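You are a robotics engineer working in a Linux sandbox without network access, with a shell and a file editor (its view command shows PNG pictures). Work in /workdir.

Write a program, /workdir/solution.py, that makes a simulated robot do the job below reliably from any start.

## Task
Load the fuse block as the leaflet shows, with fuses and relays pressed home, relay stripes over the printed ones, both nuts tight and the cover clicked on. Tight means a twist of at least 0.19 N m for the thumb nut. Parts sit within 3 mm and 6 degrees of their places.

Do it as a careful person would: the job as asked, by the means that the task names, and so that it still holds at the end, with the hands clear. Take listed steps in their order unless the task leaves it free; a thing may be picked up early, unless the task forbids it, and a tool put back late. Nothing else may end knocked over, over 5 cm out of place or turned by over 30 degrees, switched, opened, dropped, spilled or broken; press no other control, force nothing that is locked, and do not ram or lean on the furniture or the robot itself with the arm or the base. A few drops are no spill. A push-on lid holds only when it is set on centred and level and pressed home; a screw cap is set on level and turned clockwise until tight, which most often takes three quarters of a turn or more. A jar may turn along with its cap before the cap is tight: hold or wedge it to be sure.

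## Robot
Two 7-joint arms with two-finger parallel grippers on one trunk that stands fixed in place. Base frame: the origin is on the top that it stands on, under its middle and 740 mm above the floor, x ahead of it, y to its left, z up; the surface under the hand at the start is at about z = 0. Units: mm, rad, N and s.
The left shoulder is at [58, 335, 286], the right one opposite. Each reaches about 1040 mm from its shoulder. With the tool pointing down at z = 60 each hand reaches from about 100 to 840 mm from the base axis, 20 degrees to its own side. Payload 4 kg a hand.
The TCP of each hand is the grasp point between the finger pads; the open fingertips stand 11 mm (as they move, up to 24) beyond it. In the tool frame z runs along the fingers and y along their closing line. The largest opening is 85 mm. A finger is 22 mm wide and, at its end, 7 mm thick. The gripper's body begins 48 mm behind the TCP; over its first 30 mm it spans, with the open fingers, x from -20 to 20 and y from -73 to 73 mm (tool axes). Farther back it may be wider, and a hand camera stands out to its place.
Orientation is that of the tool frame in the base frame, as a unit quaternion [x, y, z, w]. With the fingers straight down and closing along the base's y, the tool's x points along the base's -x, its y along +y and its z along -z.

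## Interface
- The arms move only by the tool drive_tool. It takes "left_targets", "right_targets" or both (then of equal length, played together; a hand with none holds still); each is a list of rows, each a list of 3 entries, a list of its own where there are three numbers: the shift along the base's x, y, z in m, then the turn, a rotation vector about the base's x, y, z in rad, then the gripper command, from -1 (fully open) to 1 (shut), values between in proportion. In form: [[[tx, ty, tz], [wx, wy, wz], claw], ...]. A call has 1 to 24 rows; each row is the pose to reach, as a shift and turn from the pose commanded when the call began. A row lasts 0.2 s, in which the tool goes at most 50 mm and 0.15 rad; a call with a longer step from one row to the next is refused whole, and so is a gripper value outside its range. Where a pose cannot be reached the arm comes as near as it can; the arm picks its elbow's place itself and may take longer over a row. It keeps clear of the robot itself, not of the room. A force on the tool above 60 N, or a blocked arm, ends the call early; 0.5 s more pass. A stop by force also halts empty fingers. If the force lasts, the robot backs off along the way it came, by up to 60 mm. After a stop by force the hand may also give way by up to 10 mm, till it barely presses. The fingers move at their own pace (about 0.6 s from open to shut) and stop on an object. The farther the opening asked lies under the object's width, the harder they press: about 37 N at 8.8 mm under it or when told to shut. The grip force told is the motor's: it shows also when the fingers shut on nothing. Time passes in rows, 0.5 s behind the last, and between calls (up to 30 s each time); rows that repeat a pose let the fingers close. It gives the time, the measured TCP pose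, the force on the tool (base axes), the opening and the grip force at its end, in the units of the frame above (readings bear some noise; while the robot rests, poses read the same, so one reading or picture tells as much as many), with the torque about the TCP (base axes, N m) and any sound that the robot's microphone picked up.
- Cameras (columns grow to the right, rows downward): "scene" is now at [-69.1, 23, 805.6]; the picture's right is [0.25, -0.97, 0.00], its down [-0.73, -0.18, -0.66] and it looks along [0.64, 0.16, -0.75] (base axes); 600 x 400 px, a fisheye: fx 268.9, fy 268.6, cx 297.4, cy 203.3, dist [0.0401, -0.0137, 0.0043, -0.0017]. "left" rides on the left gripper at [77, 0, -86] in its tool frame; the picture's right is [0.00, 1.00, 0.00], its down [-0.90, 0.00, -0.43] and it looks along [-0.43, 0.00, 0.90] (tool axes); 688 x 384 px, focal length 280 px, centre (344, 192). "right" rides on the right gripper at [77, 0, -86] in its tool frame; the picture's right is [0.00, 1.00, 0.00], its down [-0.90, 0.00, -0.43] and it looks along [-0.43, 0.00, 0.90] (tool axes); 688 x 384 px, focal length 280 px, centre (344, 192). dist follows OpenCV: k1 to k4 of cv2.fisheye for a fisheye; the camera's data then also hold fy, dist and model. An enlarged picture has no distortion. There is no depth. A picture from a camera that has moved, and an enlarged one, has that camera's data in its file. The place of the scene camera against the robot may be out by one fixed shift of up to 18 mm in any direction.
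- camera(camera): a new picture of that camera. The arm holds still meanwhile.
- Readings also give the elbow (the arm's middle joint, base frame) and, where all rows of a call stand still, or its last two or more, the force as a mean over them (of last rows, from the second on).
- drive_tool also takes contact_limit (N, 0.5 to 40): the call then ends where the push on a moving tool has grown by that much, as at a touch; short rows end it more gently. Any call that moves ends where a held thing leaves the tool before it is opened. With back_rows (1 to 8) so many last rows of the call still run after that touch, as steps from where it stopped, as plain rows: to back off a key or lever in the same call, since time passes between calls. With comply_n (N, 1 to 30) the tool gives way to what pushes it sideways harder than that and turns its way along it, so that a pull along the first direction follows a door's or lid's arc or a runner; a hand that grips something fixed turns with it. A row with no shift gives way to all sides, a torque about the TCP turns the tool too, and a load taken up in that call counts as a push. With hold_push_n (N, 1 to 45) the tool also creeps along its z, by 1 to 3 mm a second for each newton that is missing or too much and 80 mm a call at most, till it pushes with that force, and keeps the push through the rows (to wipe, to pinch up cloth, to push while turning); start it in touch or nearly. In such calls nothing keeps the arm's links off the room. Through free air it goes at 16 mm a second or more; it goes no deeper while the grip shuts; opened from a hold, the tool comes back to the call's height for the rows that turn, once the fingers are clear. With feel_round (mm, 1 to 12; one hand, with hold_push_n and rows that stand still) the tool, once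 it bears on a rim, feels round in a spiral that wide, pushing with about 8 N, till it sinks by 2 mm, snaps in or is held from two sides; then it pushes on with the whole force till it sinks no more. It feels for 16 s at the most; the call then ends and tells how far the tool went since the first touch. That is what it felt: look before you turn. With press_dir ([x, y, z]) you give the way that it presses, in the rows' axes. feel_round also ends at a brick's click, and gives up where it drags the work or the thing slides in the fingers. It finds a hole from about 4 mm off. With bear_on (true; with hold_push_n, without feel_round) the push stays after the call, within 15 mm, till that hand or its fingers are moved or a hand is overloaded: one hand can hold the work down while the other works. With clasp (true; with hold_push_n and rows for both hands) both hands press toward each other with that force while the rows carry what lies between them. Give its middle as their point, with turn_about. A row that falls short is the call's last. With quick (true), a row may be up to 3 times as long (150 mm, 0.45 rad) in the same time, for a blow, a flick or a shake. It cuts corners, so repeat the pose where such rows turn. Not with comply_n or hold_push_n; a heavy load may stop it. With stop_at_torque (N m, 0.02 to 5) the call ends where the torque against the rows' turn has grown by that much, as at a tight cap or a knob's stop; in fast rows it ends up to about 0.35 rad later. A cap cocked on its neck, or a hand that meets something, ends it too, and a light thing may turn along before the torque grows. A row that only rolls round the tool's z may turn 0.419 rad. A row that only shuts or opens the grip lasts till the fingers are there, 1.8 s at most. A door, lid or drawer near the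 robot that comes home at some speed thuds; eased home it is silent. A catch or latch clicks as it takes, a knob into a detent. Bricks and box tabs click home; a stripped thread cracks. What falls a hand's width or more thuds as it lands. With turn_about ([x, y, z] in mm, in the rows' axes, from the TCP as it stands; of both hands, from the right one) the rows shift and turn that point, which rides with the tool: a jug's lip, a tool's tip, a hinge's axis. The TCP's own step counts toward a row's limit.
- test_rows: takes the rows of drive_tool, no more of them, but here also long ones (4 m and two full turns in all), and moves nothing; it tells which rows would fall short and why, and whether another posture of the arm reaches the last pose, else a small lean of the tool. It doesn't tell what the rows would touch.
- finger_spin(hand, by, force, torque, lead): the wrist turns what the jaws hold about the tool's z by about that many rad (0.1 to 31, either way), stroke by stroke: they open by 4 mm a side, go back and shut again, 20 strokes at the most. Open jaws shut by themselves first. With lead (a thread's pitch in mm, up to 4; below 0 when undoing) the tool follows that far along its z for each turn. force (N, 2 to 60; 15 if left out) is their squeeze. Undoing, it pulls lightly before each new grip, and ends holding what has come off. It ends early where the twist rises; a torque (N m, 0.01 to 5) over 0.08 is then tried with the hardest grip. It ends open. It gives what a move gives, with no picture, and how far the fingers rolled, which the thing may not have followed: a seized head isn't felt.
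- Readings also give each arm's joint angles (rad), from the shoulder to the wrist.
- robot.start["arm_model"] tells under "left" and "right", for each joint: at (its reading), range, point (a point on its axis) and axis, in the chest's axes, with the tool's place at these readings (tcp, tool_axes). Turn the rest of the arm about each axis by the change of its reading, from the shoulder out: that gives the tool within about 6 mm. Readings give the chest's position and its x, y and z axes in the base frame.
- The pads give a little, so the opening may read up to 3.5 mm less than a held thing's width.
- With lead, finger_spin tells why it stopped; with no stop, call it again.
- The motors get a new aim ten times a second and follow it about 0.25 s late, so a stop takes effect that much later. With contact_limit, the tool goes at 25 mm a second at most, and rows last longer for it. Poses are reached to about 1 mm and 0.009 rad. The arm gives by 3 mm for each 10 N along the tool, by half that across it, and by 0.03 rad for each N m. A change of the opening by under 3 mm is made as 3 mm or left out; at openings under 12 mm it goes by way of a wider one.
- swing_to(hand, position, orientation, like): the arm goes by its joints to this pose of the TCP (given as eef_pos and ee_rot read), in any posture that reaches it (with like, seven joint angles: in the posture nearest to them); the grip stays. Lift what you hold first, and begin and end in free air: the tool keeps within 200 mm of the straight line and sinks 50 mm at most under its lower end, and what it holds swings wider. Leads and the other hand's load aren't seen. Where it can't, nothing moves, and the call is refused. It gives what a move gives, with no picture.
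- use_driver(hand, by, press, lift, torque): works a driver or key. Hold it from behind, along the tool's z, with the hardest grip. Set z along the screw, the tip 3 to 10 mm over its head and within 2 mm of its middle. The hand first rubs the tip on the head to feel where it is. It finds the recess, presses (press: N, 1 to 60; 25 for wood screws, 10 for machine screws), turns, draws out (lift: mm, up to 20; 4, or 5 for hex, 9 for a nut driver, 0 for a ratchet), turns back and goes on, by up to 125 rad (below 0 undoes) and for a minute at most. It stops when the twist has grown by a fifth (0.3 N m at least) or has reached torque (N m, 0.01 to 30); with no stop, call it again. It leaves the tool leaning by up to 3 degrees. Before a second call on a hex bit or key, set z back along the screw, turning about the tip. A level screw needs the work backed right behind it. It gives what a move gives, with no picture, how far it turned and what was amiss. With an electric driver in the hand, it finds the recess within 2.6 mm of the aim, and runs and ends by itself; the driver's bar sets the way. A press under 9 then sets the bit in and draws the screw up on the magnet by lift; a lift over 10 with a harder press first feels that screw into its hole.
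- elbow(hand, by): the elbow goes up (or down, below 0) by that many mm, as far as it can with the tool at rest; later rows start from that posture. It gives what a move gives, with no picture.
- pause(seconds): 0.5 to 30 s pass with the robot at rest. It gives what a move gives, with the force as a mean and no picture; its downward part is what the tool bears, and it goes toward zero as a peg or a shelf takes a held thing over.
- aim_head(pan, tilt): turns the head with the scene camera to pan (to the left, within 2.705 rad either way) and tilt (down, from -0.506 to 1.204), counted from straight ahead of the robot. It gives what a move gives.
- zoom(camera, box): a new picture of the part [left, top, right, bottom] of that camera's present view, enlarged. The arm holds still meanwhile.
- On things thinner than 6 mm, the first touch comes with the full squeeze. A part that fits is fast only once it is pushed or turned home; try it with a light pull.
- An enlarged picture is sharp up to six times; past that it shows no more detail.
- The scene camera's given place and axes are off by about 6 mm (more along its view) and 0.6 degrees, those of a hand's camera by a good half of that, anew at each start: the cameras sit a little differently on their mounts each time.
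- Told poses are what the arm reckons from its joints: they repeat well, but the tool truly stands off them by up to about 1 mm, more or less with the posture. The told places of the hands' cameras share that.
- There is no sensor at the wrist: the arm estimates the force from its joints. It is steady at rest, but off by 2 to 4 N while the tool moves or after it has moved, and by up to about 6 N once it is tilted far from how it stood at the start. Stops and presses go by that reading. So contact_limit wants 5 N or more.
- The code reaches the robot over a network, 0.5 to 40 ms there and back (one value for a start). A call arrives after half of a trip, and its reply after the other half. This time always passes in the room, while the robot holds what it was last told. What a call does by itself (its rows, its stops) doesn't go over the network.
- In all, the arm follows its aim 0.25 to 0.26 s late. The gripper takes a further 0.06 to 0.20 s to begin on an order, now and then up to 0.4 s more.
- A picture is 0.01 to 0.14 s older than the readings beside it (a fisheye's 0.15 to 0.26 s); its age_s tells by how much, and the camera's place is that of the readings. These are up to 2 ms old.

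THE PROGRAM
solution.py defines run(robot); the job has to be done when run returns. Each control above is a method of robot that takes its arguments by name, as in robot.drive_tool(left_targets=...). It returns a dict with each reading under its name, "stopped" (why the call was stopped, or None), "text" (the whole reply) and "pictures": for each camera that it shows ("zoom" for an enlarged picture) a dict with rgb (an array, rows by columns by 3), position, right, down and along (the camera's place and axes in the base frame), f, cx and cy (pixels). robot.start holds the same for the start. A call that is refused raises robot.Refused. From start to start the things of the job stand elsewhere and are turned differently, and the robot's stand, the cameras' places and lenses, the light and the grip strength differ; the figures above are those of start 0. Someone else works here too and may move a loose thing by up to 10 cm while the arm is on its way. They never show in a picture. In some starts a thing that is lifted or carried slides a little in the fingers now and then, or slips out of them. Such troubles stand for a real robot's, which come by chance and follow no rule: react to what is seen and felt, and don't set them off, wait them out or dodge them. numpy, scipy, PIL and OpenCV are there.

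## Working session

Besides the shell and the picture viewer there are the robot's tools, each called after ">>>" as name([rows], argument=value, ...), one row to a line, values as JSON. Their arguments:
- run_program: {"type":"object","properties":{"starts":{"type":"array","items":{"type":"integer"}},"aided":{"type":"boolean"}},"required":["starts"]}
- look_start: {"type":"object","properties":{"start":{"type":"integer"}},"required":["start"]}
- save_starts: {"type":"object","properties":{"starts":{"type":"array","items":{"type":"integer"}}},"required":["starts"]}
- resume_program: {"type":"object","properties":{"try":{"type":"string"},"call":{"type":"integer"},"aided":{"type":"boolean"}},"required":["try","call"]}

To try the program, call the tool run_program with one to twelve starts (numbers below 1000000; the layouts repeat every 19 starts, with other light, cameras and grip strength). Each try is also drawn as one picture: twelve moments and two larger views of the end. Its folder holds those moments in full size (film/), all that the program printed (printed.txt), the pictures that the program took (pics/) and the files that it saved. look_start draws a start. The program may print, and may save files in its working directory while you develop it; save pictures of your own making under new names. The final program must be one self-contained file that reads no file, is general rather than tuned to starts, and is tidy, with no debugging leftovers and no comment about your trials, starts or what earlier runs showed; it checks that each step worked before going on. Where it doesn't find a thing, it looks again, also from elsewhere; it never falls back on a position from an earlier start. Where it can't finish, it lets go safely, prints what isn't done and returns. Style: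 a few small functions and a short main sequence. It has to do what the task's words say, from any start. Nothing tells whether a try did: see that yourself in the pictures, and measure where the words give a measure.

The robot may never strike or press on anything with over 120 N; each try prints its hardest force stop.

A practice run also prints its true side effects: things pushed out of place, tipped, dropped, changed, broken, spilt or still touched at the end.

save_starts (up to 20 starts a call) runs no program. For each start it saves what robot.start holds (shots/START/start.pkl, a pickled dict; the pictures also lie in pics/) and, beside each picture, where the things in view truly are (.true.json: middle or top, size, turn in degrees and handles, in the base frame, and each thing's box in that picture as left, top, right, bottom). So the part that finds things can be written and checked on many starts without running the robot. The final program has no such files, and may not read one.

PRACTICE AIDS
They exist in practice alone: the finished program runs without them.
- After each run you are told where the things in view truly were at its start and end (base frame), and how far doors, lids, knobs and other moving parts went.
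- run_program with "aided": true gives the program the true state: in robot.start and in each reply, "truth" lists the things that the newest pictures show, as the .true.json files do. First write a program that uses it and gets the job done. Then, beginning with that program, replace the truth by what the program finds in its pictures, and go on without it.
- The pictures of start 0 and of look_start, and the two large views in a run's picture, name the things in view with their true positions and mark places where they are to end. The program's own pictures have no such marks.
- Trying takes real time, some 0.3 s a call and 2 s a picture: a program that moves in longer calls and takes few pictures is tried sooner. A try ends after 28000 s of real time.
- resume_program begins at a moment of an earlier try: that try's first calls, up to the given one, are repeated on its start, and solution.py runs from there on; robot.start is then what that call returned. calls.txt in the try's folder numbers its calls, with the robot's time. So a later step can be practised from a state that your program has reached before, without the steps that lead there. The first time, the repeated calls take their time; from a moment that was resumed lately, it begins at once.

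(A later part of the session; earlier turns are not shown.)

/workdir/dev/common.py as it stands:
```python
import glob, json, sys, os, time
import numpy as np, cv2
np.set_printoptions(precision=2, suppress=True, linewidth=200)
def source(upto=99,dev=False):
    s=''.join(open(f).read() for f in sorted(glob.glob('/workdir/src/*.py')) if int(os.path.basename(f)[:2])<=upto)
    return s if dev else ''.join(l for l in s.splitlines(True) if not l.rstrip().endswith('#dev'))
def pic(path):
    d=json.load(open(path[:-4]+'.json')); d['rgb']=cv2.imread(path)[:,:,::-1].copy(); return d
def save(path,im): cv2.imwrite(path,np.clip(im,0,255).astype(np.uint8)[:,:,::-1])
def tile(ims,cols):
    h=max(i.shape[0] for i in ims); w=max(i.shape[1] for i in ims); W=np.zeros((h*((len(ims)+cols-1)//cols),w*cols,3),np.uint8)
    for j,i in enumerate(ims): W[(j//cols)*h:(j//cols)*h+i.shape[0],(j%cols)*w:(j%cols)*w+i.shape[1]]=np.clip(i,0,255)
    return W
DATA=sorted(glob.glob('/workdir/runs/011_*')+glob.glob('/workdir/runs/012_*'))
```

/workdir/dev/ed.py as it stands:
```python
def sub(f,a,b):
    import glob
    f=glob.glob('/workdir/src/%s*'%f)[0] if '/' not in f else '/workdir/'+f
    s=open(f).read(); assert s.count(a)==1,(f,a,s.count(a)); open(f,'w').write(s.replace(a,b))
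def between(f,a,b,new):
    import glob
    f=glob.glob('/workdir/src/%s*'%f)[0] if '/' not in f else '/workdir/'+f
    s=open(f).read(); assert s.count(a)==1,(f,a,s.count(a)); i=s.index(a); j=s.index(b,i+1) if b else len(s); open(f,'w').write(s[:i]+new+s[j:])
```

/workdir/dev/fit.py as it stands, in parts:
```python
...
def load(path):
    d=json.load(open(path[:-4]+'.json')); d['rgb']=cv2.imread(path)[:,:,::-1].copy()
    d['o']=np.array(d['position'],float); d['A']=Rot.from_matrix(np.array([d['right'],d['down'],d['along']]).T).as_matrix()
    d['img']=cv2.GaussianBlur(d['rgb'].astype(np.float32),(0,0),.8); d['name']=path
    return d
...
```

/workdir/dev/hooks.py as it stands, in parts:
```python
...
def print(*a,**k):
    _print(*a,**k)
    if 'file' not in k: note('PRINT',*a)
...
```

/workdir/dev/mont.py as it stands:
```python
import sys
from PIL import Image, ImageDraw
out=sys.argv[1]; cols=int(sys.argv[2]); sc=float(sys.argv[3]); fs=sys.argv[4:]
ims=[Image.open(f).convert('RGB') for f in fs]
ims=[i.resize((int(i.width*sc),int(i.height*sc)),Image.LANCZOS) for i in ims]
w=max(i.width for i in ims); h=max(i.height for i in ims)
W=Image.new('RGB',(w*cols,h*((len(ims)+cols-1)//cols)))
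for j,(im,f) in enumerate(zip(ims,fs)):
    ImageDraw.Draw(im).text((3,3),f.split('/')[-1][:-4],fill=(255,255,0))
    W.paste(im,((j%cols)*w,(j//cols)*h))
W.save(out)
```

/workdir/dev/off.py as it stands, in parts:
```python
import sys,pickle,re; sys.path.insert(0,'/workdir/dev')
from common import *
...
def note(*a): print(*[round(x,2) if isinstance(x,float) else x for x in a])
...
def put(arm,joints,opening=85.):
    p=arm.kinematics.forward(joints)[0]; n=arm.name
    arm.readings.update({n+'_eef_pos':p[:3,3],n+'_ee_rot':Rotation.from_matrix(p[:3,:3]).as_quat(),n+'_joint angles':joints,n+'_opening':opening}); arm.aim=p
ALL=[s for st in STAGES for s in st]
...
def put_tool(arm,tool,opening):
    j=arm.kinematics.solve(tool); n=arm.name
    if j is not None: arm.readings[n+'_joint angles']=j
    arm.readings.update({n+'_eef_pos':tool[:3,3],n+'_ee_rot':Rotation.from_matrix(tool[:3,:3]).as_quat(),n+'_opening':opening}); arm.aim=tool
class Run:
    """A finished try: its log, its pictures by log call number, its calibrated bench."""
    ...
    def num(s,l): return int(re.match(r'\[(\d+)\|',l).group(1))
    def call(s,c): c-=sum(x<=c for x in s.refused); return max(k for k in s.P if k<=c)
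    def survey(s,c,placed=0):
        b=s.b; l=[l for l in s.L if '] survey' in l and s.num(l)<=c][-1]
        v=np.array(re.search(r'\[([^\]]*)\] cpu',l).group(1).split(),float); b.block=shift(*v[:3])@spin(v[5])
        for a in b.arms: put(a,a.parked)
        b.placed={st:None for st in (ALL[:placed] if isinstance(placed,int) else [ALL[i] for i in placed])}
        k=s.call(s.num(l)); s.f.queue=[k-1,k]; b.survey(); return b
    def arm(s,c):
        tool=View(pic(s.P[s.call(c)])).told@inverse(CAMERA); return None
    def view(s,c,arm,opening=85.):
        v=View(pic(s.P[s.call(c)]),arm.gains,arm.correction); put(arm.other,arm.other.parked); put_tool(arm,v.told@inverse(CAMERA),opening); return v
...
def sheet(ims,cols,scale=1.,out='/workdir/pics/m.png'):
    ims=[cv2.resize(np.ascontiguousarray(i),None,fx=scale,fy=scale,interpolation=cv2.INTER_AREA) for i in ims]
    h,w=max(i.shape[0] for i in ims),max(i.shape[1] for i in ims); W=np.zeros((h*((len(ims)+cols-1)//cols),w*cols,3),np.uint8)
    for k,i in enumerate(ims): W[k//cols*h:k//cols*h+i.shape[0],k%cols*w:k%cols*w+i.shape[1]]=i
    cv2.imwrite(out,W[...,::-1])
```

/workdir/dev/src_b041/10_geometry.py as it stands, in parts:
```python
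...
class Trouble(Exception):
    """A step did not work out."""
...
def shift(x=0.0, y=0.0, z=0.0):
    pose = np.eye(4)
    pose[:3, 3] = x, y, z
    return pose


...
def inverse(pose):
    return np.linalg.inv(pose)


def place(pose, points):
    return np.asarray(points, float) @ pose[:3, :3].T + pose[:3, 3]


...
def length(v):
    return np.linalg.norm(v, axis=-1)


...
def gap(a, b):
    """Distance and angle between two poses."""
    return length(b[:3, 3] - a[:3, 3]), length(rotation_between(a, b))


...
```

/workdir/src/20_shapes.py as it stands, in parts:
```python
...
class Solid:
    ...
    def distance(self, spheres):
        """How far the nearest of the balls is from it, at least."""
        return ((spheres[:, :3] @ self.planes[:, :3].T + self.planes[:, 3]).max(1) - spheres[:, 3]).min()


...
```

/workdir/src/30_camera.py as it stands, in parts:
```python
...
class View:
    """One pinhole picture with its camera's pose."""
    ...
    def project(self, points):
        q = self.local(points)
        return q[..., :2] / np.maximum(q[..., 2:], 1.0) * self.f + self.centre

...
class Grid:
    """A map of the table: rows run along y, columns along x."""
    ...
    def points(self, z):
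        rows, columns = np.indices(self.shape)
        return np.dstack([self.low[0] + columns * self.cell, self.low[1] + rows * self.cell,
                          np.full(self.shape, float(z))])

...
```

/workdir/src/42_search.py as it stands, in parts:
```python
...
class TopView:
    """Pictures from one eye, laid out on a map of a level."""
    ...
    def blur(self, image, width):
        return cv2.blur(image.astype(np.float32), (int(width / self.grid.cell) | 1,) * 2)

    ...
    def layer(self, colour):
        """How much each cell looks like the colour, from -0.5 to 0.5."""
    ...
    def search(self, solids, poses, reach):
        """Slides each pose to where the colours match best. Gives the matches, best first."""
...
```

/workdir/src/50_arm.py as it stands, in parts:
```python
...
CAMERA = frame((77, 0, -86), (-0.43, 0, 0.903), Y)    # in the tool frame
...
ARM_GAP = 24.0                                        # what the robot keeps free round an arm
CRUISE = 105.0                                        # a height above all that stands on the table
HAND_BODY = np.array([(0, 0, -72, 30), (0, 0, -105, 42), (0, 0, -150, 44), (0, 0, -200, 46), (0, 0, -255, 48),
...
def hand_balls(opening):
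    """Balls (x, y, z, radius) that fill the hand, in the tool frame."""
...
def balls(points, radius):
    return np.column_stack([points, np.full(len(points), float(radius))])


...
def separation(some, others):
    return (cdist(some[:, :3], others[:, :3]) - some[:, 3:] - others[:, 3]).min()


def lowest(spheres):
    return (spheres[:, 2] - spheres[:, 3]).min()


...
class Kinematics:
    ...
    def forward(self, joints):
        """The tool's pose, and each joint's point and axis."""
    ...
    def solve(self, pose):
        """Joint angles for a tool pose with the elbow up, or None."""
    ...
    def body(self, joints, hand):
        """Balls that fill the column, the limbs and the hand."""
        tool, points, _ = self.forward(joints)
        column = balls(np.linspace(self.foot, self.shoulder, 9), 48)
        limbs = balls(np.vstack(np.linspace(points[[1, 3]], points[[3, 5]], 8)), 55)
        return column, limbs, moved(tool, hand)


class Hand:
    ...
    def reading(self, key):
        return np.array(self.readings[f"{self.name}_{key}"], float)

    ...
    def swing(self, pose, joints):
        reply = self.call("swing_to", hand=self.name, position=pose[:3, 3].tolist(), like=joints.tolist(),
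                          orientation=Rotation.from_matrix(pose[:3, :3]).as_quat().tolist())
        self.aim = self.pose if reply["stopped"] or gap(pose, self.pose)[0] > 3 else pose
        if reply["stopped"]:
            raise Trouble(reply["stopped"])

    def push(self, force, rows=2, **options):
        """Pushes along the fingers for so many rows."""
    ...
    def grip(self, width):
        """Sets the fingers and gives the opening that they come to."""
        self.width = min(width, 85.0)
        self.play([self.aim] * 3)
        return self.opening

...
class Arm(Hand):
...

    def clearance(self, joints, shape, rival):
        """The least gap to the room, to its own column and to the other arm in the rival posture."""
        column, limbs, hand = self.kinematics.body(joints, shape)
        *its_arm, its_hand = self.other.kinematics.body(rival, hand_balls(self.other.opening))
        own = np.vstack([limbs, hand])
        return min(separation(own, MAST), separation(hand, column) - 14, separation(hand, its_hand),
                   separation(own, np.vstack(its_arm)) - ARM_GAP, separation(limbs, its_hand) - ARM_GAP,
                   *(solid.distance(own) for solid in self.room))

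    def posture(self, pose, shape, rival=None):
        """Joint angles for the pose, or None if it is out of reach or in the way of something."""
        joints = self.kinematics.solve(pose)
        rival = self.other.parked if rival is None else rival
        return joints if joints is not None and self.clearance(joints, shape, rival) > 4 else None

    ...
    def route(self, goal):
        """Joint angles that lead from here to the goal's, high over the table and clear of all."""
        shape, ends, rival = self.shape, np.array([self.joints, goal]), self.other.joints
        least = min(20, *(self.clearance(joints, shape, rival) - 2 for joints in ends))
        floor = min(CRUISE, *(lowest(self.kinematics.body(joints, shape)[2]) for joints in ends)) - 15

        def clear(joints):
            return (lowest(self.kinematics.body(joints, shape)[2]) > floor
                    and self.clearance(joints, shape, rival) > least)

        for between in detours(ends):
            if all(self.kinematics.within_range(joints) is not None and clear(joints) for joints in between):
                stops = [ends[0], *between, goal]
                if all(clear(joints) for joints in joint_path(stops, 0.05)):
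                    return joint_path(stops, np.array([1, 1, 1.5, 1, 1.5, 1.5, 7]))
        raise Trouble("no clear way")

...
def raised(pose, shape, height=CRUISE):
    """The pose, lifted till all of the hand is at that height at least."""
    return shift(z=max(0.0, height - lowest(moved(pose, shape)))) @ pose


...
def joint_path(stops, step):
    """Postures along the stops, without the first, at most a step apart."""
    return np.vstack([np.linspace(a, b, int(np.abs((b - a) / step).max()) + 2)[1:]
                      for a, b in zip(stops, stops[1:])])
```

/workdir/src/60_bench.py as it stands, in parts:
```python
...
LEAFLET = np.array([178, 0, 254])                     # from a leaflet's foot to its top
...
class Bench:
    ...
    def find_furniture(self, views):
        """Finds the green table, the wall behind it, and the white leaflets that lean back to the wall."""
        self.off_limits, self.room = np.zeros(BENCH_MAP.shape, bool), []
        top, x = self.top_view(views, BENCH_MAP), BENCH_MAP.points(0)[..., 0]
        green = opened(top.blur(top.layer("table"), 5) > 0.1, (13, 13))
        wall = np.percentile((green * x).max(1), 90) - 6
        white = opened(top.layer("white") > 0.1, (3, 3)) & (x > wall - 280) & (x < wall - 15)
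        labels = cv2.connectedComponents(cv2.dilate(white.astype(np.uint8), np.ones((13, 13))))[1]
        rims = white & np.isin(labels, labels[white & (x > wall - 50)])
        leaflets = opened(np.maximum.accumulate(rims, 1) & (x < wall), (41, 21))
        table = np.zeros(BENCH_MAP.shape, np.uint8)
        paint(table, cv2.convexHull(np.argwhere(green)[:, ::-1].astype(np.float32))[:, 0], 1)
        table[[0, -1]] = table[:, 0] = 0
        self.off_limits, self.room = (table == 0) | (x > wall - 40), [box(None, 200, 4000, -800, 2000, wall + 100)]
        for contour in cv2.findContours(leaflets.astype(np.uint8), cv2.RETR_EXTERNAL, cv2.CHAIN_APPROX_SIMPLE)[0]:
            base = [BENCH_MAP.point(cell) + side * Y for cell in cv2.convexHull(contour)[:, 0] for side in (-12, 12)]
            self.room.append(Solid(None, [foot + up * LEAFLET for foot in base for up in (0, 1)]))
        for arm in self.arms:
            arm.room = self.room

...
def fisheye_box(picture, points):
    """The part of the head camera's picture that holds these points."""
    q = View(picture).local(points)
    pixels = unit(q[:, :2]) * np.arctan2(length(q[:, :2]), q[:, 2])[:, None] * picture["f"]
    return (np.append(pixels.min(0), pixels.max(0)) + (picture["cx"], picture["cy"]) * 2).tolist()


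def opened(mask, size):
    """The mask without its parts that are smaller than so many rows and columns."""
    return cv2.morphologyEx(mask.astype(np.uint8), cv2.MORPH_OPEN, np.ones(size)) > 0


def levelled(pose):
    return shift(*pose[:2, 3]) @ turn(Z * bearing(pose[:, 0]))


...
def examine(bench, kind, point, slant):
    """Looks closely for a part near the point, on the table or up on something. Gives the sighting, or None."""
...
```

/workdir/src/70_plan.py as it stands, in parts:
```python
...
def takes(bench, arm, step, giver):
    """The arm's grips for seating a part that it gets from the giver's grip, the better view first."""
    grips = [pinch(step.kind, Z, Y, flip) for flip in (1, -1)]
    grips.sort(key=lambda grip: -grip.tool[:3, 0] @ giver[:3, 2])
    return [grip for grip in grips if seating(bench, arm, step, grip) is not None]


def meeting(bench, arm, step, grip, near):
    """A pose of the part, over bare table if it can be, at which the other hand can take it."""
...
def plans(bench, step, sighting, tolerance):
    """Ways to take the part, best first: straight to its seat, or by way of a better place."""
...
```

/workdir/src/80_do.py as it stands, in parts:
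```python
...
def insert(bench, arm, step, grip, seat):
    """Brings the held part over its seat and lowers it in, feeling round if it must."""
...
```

View /workdir/pics/m.png

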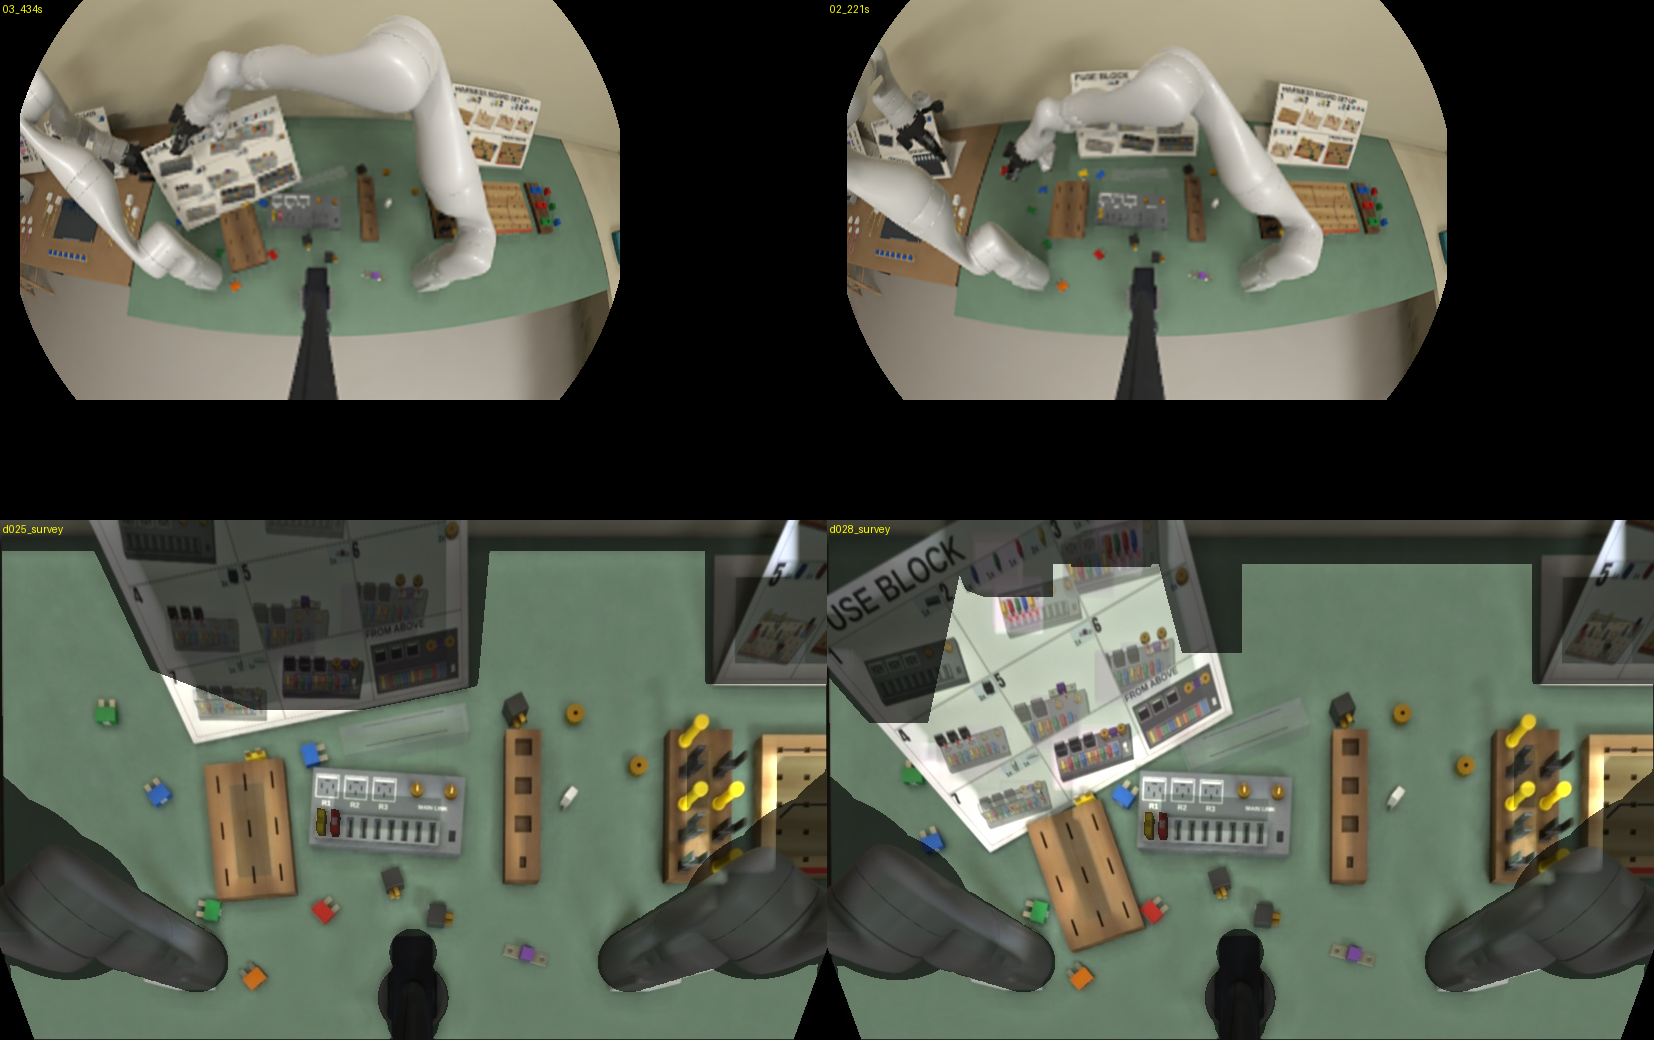

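```bash
cd /workdir; cat > dev/t36.py <<'E'
import sys; sys.path.insert(0,'/workdir/dev')
from off import *
import off
R=Run('045_start65'); b=R.survey(182,2); st=ALL[2]
for s in b.room: print(s.corners.min(0).round(),s.corners.max(0).round())
L,Rt=b.arms
v=R.view(185,L); off.look_at=lambda *a:(L,v); s=examine(b,st.kind,np.array([352,431,0.]),5); put(L,L.parked)
p=next(plans(b,st,s,15)); grip=p.grip
tool=p.pose@grip.tool; L.load=balls(place(inverse(grip.tool),st.kind.corners),0); put_tool(L,raised(tool,L.shape),30)
pose=meeting(b,L,st,grip,L.pose[:3,3]); print('meeting',pose[:3,3].round())
put_tool(L,pose@grip.tool,30)
opts=[t for t in takes(b,Rt,st,grip.tool) if Rt.posture(pose@t.tool,hand_balls(t.width+14),L.joints) is not None]
take=opts[0]; tgt=pose@shift(z=45)@take.tool; print('target',tgt[:3,3].round(),tgt[:3,2].round(2))
goal=Rt.kinematics.solve(raised(tgt,Rt.shape)); print('goal',goal.round(2),'parked',Rt.parked.round(2))
route=Rt.route(goal)
prev=Rt.joints
for j in route:
    print('stop',j.round(2),Rt.kinematics.forward(j)[0][:3,3].round())
    for q in np.linspace(prev,j,7)[1:]:
        c,l,h=Rt.kinematics.body(q,Rt.shape); tl,pts,_=Rt.kinematics.forward(q)
        print('    tcp',tl[:3,3].round(),'wrist',pts[5].round(),'elbow',pts[3].round(),[round(x.distance(np.vstack([l,h]))) for x in b.room])
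    prev=j
E
python3 dev/t36.py | tail -32
```

```text
find 0.85
find 0.84
[  712. -2000.  -800.] [ 912. 2000. 2000.]
[ 492. -232.    0.] [889. 290. 254.]
[ 472. -632.    0.] [ 889. -440.  254.]
examine q 0.97 [351.1 431.2   4.6] [1. 0. 0.] 463.0393981933594 0.84112513 0
meeting [440. 430. 130.]
target [440. 374. 186.] [-0.    0.71 -0.71]
goal [ 0.9   0.91  0.    1.11 -0.84  0.63 -1.9 ] parked [-0.77  0.07  0.    1.75 -0.    1.33  1.27]
stop [-0.77 -0.08  0.    1.75 -0.    1.48  1.27] [ 260. -522.  366.]
    tcp [ 294. -554.  328.] wrist [ 294. -554.  638.] elbow [  68. -346.  706.] [323, 430, 308]
    tcp [ 287. -548.  336.] wrist [ 287. -548.  646.] elbow [  61. -338.  707.] [329, 430, 318]
    tcp [ 281. -541.  344.] wrist [ 281. -542.  653.] elbow [  53. -331.  707.] [336, 430, 328]
    tcp [ 274. -535.  351.] wrist [ 274. -535.  661.] elbow [  46. -324.  706.] [343, 429, 338]
    tcp [ 267. -528.  359.] wrist [ 267. -529.  668.] elbow [  38. -316.  706.] [349, 429, 348]
    tcp [ 260. -522.  366.] wrist [ 260. -522.  675.] elbow [  31. -309.  705.] [356, 428, 357]
stop [ 0.07  0.41  0.    1.43 -0.42  1.05 -0.32] [ 605. -182.  308.]
    tcp [ 335. -502.  359.] wrist [ 312. -512.  667.] elbow [  56. -334.  707.] [284, 392, 298]
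    tcp [ 407. -466.  351.] wrist [ 365. -491.  657.] elbow [  88. -351.  705.] [215, 333, 239]
    tcp [ 473. -414.  342.] wrist [ 416. -459.  643.] elbow [ 123. -359.  701.] [153, 256, 183]
    tcp [ 530. -348.  332.] wrist [ 462. -415.  627.] elbow [ 160. -357.  694.] [100, 172, 133]
    tcp [ 574. -270.  321.] wrist [ 501. -360.  608.] elbow [ 196. -345.  684.] [59, 119, 108]
    tcp [ 605. -182.  308.] wrist [ 531. -297.  586.] elbow [ 229. -324.  671.] [33, 79, 166]
stop [ 0.9   0.91  0.    1.11 -0.84  0.63 -1.9 ] [440. 374. 186.]
    tcp [619. -87. 293.] wrist [ 550. -226.  561.] elbow [ 258. -294.  656.] [23, 55, 208]
    tcp [617.  11. 277.] wrist [ 556. -150.  535.] elbow [ 279. -257.  638.] [30, 40, 240]
    tcp [597. 109. 258.] wrist [549. -71. 505.] elbow [ 292. -214.  617.] [57, 38, 285]
    tcp [561. 204. 237.] wrist [527.   8. 474.] elbow [ 295. -167.  594.] [91, 49, 320]
    tcp [508. 293. 213.] wrist [490.  84. 440.] elbow [ 288. -119.  570.] [136, 73, 354]
    tcp [440. 374. 186.] wrist [440. 155. 405.] elbow [270. -71. 543.] [199, 112, 391]
```

```bash
cd /workdir; cat > dev/t37.py <<'E'
import sys; sys.path.insert(0,'/workdir/dev')
from off import *
R=Run('045_start65'); b=R.survey(182,2); k=R.call(182)
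ims=[]
for kk in (k-1,k):
    p=pic(R.P[kk]); v=View({**p,'position':np.array(p['position'])+b.offset},b.gains); im=np.clip(v.rgb,0,255).astype(np.uint8)
    for y in (-200,250):
        pts=np.array([(492,y,0)])+np.linspace(0,1,11)[:,None]*LEAFLET
        for a in v.project(pts): cv2.circle(im,tuple(a.astype(int).tolist()),3,(255,0,0),-1)
    ims.append(im); print(im.shape)
p=pic(R.P[2]); im=cv2.resize(p['rgb'],None,fx=2,fy=2); q=View(p)
for y in (-200,250):
    pts=np.array([(492,y,0)])+np.linspace(0,1,11)[:,None]*LEAFLET - b.offset
    for pt in pts:
        bx=fisheye_box(p,[pt]); cv2.circle(im,(int(bx[0]*2),int(bx[1]*2)),2,(255,0,0),-1)
sheet([im[100:500,300:900]],1,2)
E
python3 dev/t37.py | tail -2
```

```text
(600, 600, 3)
(600, 600, 3)
```

View /workdir/pics/m.png

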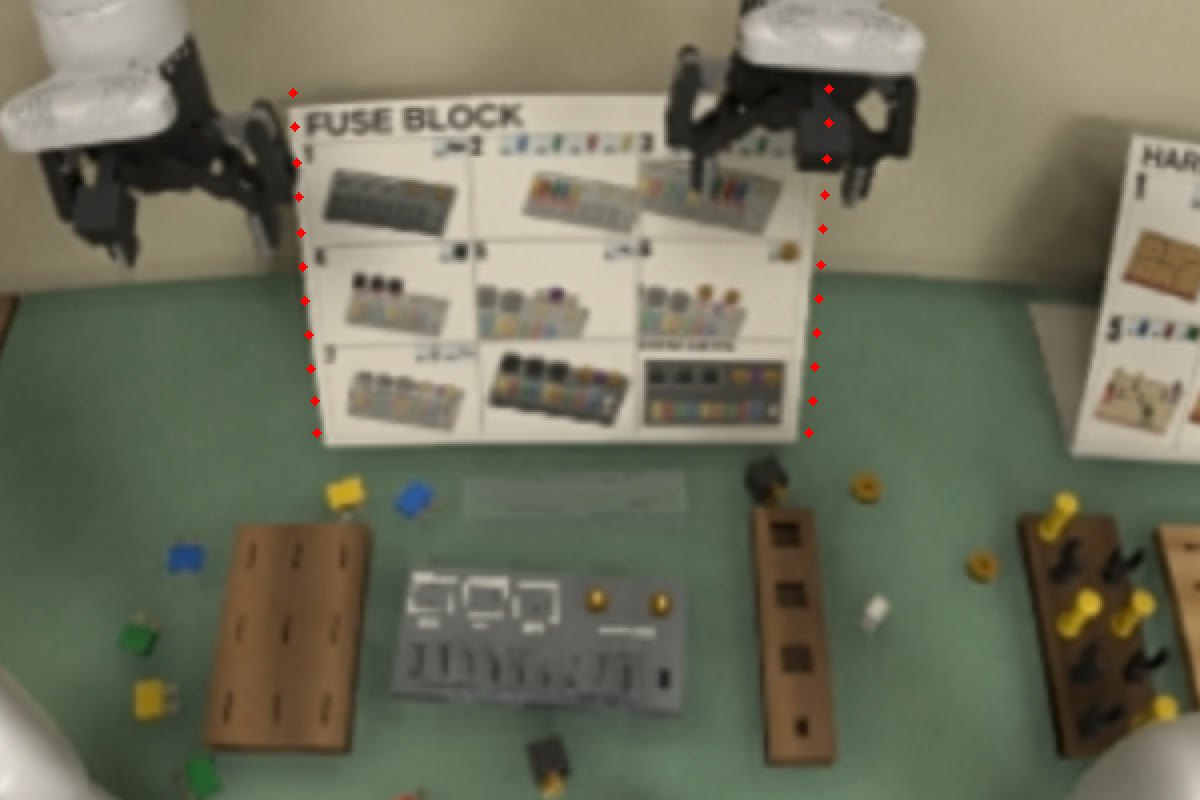

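```bash
cd /workdir; cat > dev/t32.py <<'E'
import sys; sys.path.insert(0,'/workdir/dev')
from off import *
ims=[]
for r in ('045_start65','041_start46','045_start57'):
    R=Run(r); b=R.b; k=R.call(R.surveys[1]); ps=[pic(R.P[k-1]),pic(R.P[k])]
    views=[View({**e,'position':np.array(e['position'])+b.offset},b.gains) for e in ps]
    print(r,[s.corners.min(0).round() for s in b.room])
    b.off_limits[:]=False; b.room=[]; G=Grid((-60, -620), (800, 620), 1.5); top=TopView(views,G,6); x=G.points(0)[...,0]
    green = opened(top.blur(top.layer("table"), 5) > 0.1, (13, 13)); wall = np.percentile((green * x).max(1), 90) - 6
    white = opened(top.layer("white") > 0.1, (3, 3))
    f=lambda im:np.ascontiguousarray(np.rot90(np.clip(im,0,255).astype(np.uint8))[:,::-1])[:260]
    ims+=[f(top.rgb),f(np.dstack([white*255,green*200,white*255]))]; print(wall)
sheet(ims,2,1)
E
python3 dev/t32.py | grep -v find
```

```text
045_start65 [array([  712., -2000.,  -800.]), array([ 472., -232.,    0.]), array([ 472., -632.,    0.])]
687.0
041_start46 [array([  698., -2000.,  -800.]), array([ 471., -232.,    0.]), array([ 462., -632.,    0.])]
696.0
045_start57 [array([  712., -2000.,  -800.]), array([ 526., -168.,    0.]), array([ 524., -632.,    0.])]
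730.5
```

View /workdir/pics/m.png

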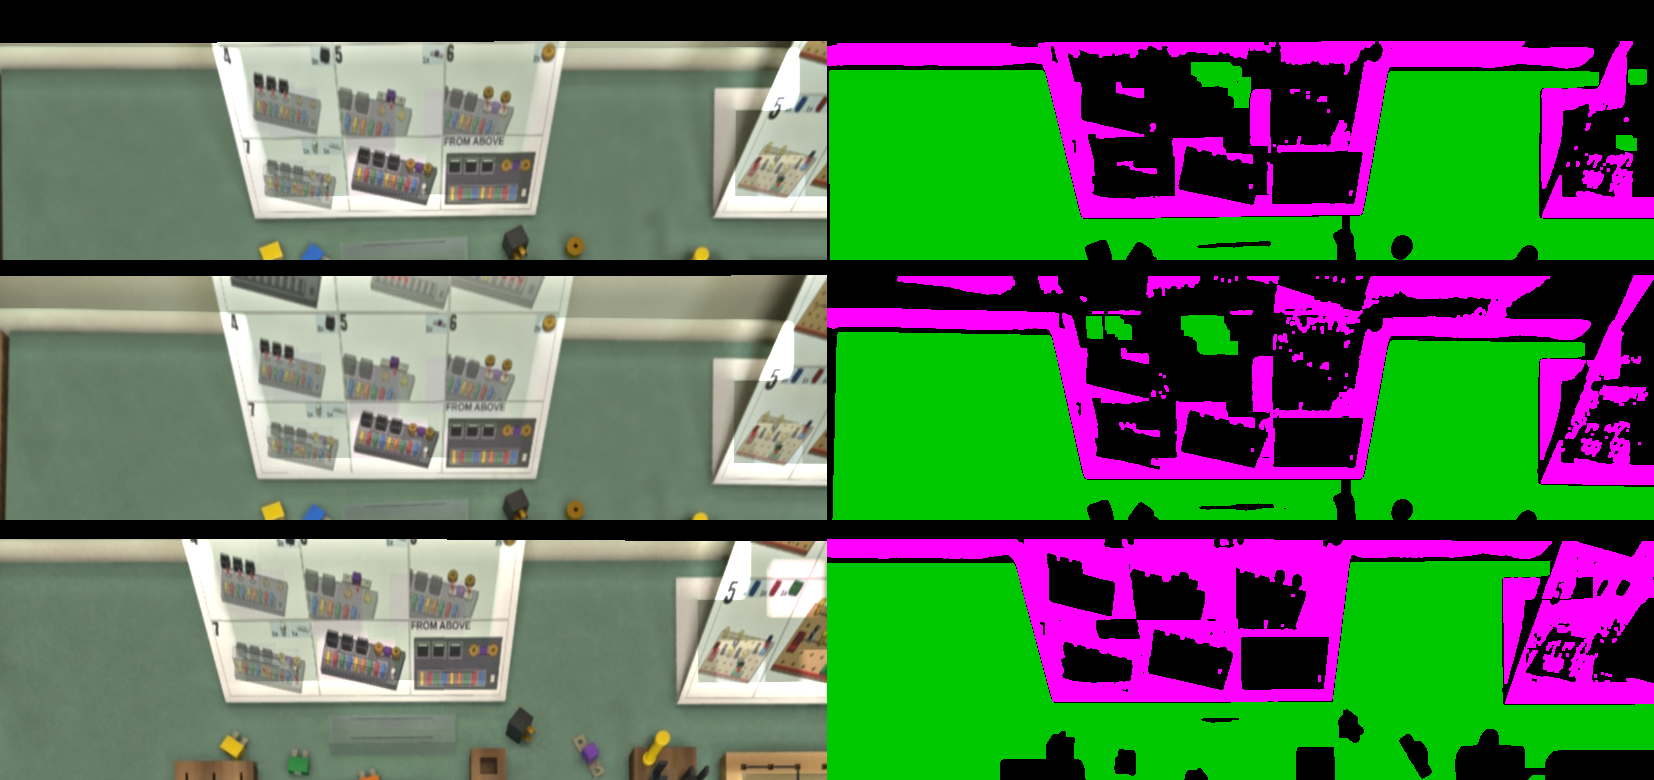

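```bash
cd /workdir/runs/045_start65; grep survey log.txt | head -6 | cut -c1-60; python3 ../../dev/mont.py ../../pics/m.png 3 0.7 $(ls d0[012]*survey.jpg | sed -n '2p;4p;5p')
```

```text
[11|18] survey d001 [279.7  39.    0.   -0.   -0.  -93.8] cp
[46|92] survey d002 [277.3  37.8   0.   -0.   -0.  -93.8] cp
[100|186] survey d010 [277.2  37.9   0.   -0.   -0.  -93.8] 
[154|276] survey d018 [276.9  38.3   0.   -0.   -0.  -93.8] 
[182|331] survey d022 [276.9  38.3   0.   -0.   -0.  -93.8] 
[213|396] survey d025 [276.9  38.3   0.   -0.   -0.  -93.8] 
```

View /workdir/pics/m.png

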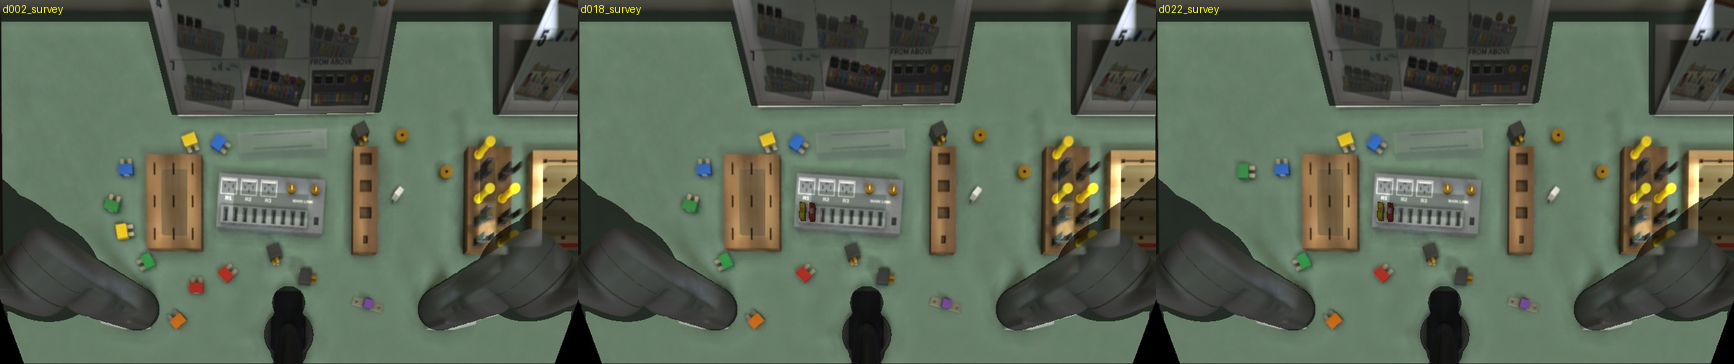

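```bash
cd /workdir; sed -n 10,45p runs/045_start65/log.txt | cut -c1-150 | grep -v "  call\|block\|in hand\|touch"; cat > dev/t36.py <<'E'
import sys; sys.path.insert(0,'/workdir/dev')
from off import *
import off
R=Run('045_start65')
for c in (46,100,154): b=R.survey(c,0); print(c,b.room[1].corners.min(0).round())
b=R.survey(46,0); L,Rt=b.arms
def show(arm,tgt):
    goal=arm.kinematics.solve(raised(tgt,arm.shape)); route=arm.route(goal); prev=arm.joints
    for j in route:
        print('stop',j.round(2),arm.kinematics.forward(j)[0][:3,3].round())
        for q in np.linspace(prev,j,7)[1:]:
            c,l,h=arm.kinematics.body(q,arm.shape); tl,pts,_=arm.kinematics.forward(q); d=[round(x.distance(np.vstack([l,h]))) for x in b.room]
            if min(d)<70: print('    tcp',tl[:3,3].round(),'x',tl[:3,0].round(1),d)
        prev=j
for c in [R.num(l) for l in R.L if '] pick' in l][:2]:
    put(Rt,Rt.parked); tool=View(pic(R.P[R.call(c)])).told@inverse(CAMERA); print('pick',c,tool[:3,3].round()); show(Rt,tool)
E
python3 dev/t36.py | grep -v find
```

```text
[44|92] calibrated [array([278.8 ,  37.38,   0.  ]), array([276.02,  38.25,   0.  ])] [-2.25 -1.18 -7.66]
[46|92] find 0.85
[46|92] survey d002 [277.3  37.8   0.   -0.   -0.  -93.8] cpu 6.3
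[46|92] spots 465@225,356 424@418,212 201@409,-425 149@307,-477 89@297,-410 -126@343,-323 -128@427,-234
[49|100] examine d003 q 0.99 at [223.8 357.7   4.6] up [1. 0. 0.] 430.51 0.7680892 0
[49|100] PLAN yellow fuse 1 right w 30.0 m 6 z [-0.  0. -1.] landing None
[56|120] pick d004 q 0.86 at [222.4 357.5   4.8] up [1. 0. 0.] 1 [ 1. -0.  0.]
[91|177] pressed 1 [-0.35 -0.87 -0.33] [ 0.2 -0.8 -0.7]
[94|180] seated d009 q 0.91 at [253.4 131.1  32.7] up [0. 0. 1.] [ 0.   0.  -0.8 -0.  -0.   0. ]
[100|186] find 0.84
[100|186] survey d010 [277.2  37.9   0.   -0.   -0.  -93.8] cpu 9.08
[100|186] spots 427@102,197 383@133,136
[104|195] examine d011 q 0.95 at [101.9 198.5   4.6] up [1. 0. 0.] 439.03 0.80304694 0
[104|195] PLAN red fuse 2 right w 30.0 m 6 z [ 0. -0. -1.] landing None
[109|209] pick d012 q 0.8 at [102.  198.4   4.4] up [1. 0. 0.] 1 [ 1.  0. -0.]
[145|267] pressed 1 [-0.13 -1.03  1.1 ] [ 1.1 -1.2  0.1]
[148|269] seated d017 q 0.83 at [251.7 111.5  33.1] up [0. 0. 1.] [-0.   0.  -0.2  0.  -0.   0. ]
[154|276] find 0.84
[154|276] survey d018 [276.9  38.3   0.   -0.   -0.  -93.8] cpu 11.43
[154|276] spots 600@159,302 494@280,380
[158|286] examine d019 q 0.95 at [159.1 303.    4.6] up [1. 0. 0.] 208.06 0.32408473 0
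[165|301] examine d020 q 0.96 at [278.8 379.    4.6] up [1. 0. 0.] 486.09 0.870348 0
46 [ 472. -232.    0.]
100 [ 492. -232.    0.]
154 [ 492. -232.    0.]
pick 56 [226. 344.  79.]
stop [-0.07  0.42  0.    1.36  0.    1.36 -0.07] [ 539. -362.  296.]
    tcp [ 539. -362.  296.] x [ 1.  -0.1  0. ] [68, 161, 114]
stop [ 0.63  0.78  0.    0.96  0.    1.4  -1.4 ] [550.  28. 223.]
    tcp [ 563. -305.  287.] x [ 1.  -0.2  0. ] [46, 103, 93]
    tcp [ 578. -243.  276.] x [ 0.9 -0.3  0. ] [33, 57, 132]
    tcp [ 586. -178.  265.] x [ 0.9 -0.4  0. ] [30, 39, 192]
    tcp [ 583. -110.  252.] x [ 0.8 -0.5  0. ] [36, 30, 255]
    tcp [571. -41. 238.] x [ 0.8 -0.6  0. ] [52, 27, 289]
    tcp [550.  28. 223.] x [ 0.7 -0.7  0. ] [76, 33, 321]
stop [ 1.33  1.13  0.    0.57  0.    1.43 -2.73] [226. 344. 113.]
    tcp [518.  94. 207.] x [ 0.6 -0.8  0. ] [111, 47, 357]
    tcp [476. 157. 190.] x [ 0.6 -0.8 -0. ] [156, 68, 385]
pick 109 [117. 199.  78.]
stop [-0.03  0.28  0.    1.66 -0.    1.2   0.35] [ 470. -339.  267.]
stop [ 0.72  0.5   0.    1.57 -0.    1.08 -0.58] [419. -15. 197.]
stop [ 1.46  0.71  0.    1.48 -0.    0.95 -1.5 ] [117. 199. 113.]
```

```bash
cd /workdir; PYTHONPATH=dev python3 - <<'E'
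from ed import *
sub('50','''    def clearance(self, joints, shape, rival):
''','''    def leeway(self, spheres):
        """How far the balls are from the wall and the leaflets."""
        return min((solid.distance(spheres) for solid in self.room), default=np.inf)

    def clearance(self, joints, shape, rival):
''')
sub('50','''                   separation(own, np.vstack(its_arm)) - ARM_GAP, separation(limbs, its_hand) - ARM_GAP,
                   *(solid.distance(own) for solid in self.room))
''','''                   separation(own, np.vstack(its_arm)) - ARM_GAP, separation(limbs, its_hand) - ARM_GAP,
                   self.leeway(own))
''')
between('50','''        floor = min(CRUISE,''','''        for between in detours''','''        hands = [self.kinematics.body(joints, shape)[2] for joints in ends]
        floor, leeways = min(CRUISE, *map(lowest, hands)) - 15, np.array([self.leeway(hand) for hand in hands])

        def clear(joints):
            hand = self.kinematics.body(joints, shape)[2]
            berth = min(BERTH, *(leeways - 5 + 120 * length((joints - ends)[:, :4])))
            return lowest(hand) > floor and self.leeway(hand) > berth and self.clearance(joints, shape, rival) > least

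''')
sub('50','''CRUISE = 105.0 ''','''BERTH = 85.0                                          # what a swinging hand keeps from the wall and the leaflets
CRUISE = 105.0 ''')
sub('50','''        self.aim = self.pose if reply["stopped"] or gap(pose, self.pose)[0] > 3 else pose
        if reply["stopped"]:
            raise Trouble(reply["stopped"])
''','''        self.aim = self.pose if reply["stopped"] or gap(pose, self.pose)[0] > 3 else pose
        if gap(pose, self.pose)[0] > 3 or np.abs(joints - self.reading("joint angles")).max() > 0.1: note("swing off", pose[:3, 3], self.pose[:3, 3], joints, self.reading("joint angles"))  #dev
        if reply["stopped"] or gap(pose, self.pose)[0] > 20:
            raise Trouble(reply["stopped"] or "the arm fell short")
''')
sub('60','''        green = opened(top.blur(top.layer("table"), 5) > 0.1, (13, 13))
        wall = np.percentile((green * x).max(1), 90) - 6
''','''        green = opened(top.blur(top.layer("table"), 5) > 0.1, (13, 13))
        wall = np.percentile((joined(green, x < 450) * x).max(1), 75) - 6
''')
sub('60','''        labels = cv2.connectedComponents(cv2.dilate(white.astype(np.uint8), np.ones((13, 13))))[1]
        rims = white & np.isin(labels, labels[white & (x > wall - 50)])
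''','''        rims = white & joined(top.blur(white, 19) > 0.001, x > wall - 50)
''')
sub('60','''def levelled(pose):''','''def joined(mask, region):
    """Those parts of the mask that reach into the region."""
    labels = cv2.connectedComponents(mask.astype(np.uint8))[1]
    return np.isin(labels, labels[mask & region])


def levelled(pose):''')
E
cat > dev/t33.py <<'E'
import sys; sys.path.insert(0,'/workdir/dev')
from off import *
import off
off.note=lambda *a:None
for d in sorted(glob.glob('/workdir/runs/04[15]_*')):
    r=os.path.basename(d); R=Run(r); out={}
    for c in R.surveys[0:2]:
        b=R.survey(c); key=[b.room[0].corners[:,0].min()]+[v for s in b.room[1:] for v in (s.corners[:,0].min(),s.corners[:,1].min(),s.corners[:,1].max())]
        out[c]=np.round(key).astype(int).tolist()
    print(r,*out.values())
E
time python3 dev/t33.py
```

```text
041_start38 [712, 525, -178, 325, 516, -632, -392] [712, 525, -178, 325, 516, -632, -392]
041_start39 [712, 526, -286, 218, 519, -632, -485] [712, 526, -286, 217, 519, -632, -485]
041_start40 [712, 525, -220, 284, 520, -632, -438] [712, 525, -220, 284, 520, -632, -438]
041_start41 [712, 525, -228, 274, 516, -632, -434] [712, 525, -228, 274, 516, -632, -434]
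041_start42 [712, 498, -300, 212, 519, -632, -534] [712, 498, -300, 212, 520, -632, -534]
041_start44 [712, 528, -232, 268, 525, -632, -437] [712, 528, -232, 268, 525, -632, -437]
041_start45 [712, 513, -324, 188, 524, -632, -485] [712, 513, -324, 188, 524, -632, -486]
041_start46 [680, 471, -228, 284, 462, -632, -438] [680, 471, -228, 284, 462, -632, -438]
041_start47 [712, 528, -456, 46] [712, 528, -456, 46]
041_start50 [712, 516, -173, 334, 530, -632, -437] [712, 516, -173, 334, 530, -632, -437]
041_start51 [712, 532, -245, 254, 518, -632, -436] [712, 532, -245, 254, 518, -632, -436]
041_start53 [712, 508, -125, 380, 528, -632, -436] [712, 508, -125, 380, 528, -632, -436]
045_start43 [712, 514, -292, 216, 519, -632, -536] [712, 514, -292, 216, 519, -632, -536]
045_start48 [712, 528, -112, 391, 524, -632, -335] [712, 528, -112, 391, 524, -632, -335]
045_start49 [712, 528, -152, 349, 522, -632, -488] [712, 528, -152, 349, 522, -632, -488]
045_start52 [712, 528, -228, 274, 518, -632, -436] [712, 528, -228, 274, 518, -632, -436]
045_start54 [712, 526, -210, 292, 519, -632, -440] [712, 526, -210, 292, 519, -632, -440]
045_start55 [712, 507, -264, 244, 520, -632, -334] [712, 507, -264, 244, 520, -632, -334]
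045_start56 [675, 460, -342, 172, 474, -632, -485] [675, 460, -342, 172, 474, -632, -485]
045_start57 [712, 526, -168, 334, 524, -632, -383] [712, 526, -168, 334, 524, -632, -383]
045_start59 [712, 522, -221, 284, 514, -632, -438] [712, 522, -221, 284, 514, -632, -438]
045_start65 [687, 472, -227, 295, 472, -632, -440] [687, 472, -227, 295, 472, -632, -440]
045_start66 [712, 526, -458, 44] [712, 526, -458, 44]
045_start69 [712, 516, -179, 326, 525, -632, -442] [712, 516, -179, 326, 525, -632, -442]
real	3m2.001s
user	2m37.105s
sys	0m13.583s
```

```bash
cd /workdir; cat > dev/t38.py <<'E'
import sys; sys.path.insert(0,'/workdir/dev')
from off import *
import off
off.note=lambda *a:None
for r in sys.argv[1:]:
    R=Run(r); b=R.survey(R.surveys[1]); poses=[]
    for l in R.L:
        if re.search(r'\] (pick|examine|in hand)',l):
            poses.append(View(pic(R.P[R.call(R.num(l))])).told@inverse(CAMERA))
    for arm in b.arms:
        for a in b.arms: put(a,a.parked)
        J=[j for j in (arm.posture(raised(p,arm.shape),arm.shape) for p in poses) if j is not None][:40]
        pairs=[(arm.parked,j) for j in J]+list(zip(J,J[1:])); bad=0; ts=[]; ns=[]; lw=[]
        for s,g in pairs:
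            put(arm,s); t=time.time()
            try:
                route=arm.route(g); ns.append(len(route))
                lw.append(min(arm.leeway(arm.kinematics.body(q,arm.shape)[2]) for q in joint_path([s,*route],.05))-min(85,*(arm.leeway(arm.kinematics.body(q,arm.shape)[2]) for q in (s,g))))
            except Trouble: bad+=1; print('  none',arm.kinematics.forward(s)[0][:3,3].round(),arm.kinematics.forward(g)[0][:3,3].round())
            ts.append(time.time()-t)
        print(r,arm.name,len(pairs),'failed',bad,'cpu mean %.2f max %.2f'%(np.mean(ts),max(ts)),'stops mean %.1f max %d'%(np.mean(ns),max(ns)),'leeway deficit',round(min(lw)))
E
time python3 dev/t38.py 045_start65 045_start56 045_start66 045_start43
```

```text
045_start65 left 79 failed 0 cpu mean 0.13 max 3.60 stops mean 1.7 max 6 leeway deficit 0
045_start65 right 79 failed 0 cpu mean 0.14 max 1.62 stops mean 2.1 max 5 leeway deficit 0
045_start56 left 79 failed 0 cpu mean 0.07 max 0.47 stops mean 2.0 max 4 leeway deficit 0
045_start56 right 79 failed 0 cpu mean 0.20 max 2.47 stops mean 2.1 max 5 leeway deficit 0
045_start66 left 79 failed 0 cpu mean 0.12 max 1.46 stops mean 2.1 max 4 leeway deficit 0
045_start66 right 79 failed 0 cpu mean 0.07 max 0.59 stops mean 1.9 max 4 leeway deficit 0
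045_start43 left 79 failed 0 cpu mean 0.07 max 0.23 stops mean 1.7 max 4 leeway deficit 0
045_start43 right 79 failed 0 cpu mean 0.12 max 1.62 stops mean 2.0 max 5 leeway deficit 0
real	1m50.851s
user	1m35.241s
sys	0m2.535s
```

```bash
cd /workdir; python3 - <<'E'
import json,glob
for l in (0,8,9,18):
    s=set()
    for f in glob.glob('shots/%d/**/*.true.json'%l,recursive=True):
        d=json.load(open(f)); d=d if isinstance(d,list) else d.get('things',[])
        for t in d:
            if 'leaf' in t['name']: s.add(json.dumps({k:v for k,v in t.items() if k!='box'}))
    print(l,*s)
E
cat > dev/t37.py <<'E'
import sys; sys.path.insert(0,'/workdir/dev')
from off import *
ims=[]
for r in ('045_start65','045_start57'):
  R=Run(r); b=R.survey(R.surveys[0]); c=b.room[1].corners; base=c[c[:,2]<1]; x0=base[:,0].min(); fr=base[base[:,0]<x0+15]; ys=(fr[:,1].min()+12,fr[:,1].max()-12)
  for arm in b.arms:
    p=pic(R.dir+'/pics/000_%s.png'%arm.name); v=View(p,arm.gains,arm.correction); im=np.clip(v.rgb,0,255).astype(np.uint8)
    for y in ys:
        pts=np.array([(x0,y,0)])+np.linspace(0,1,11)[:,None]*LEAFLET
        for a in v.project(pts): cv2.circle(im,tuple(a.astype(int).tolist()),3,(255,0,0),-1)
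    ims.append(im)
sheet(ims,2,1.2)
E
python3 dev/t37.py | tail -1
```

```text
0
8
9
18
find 0.79
```

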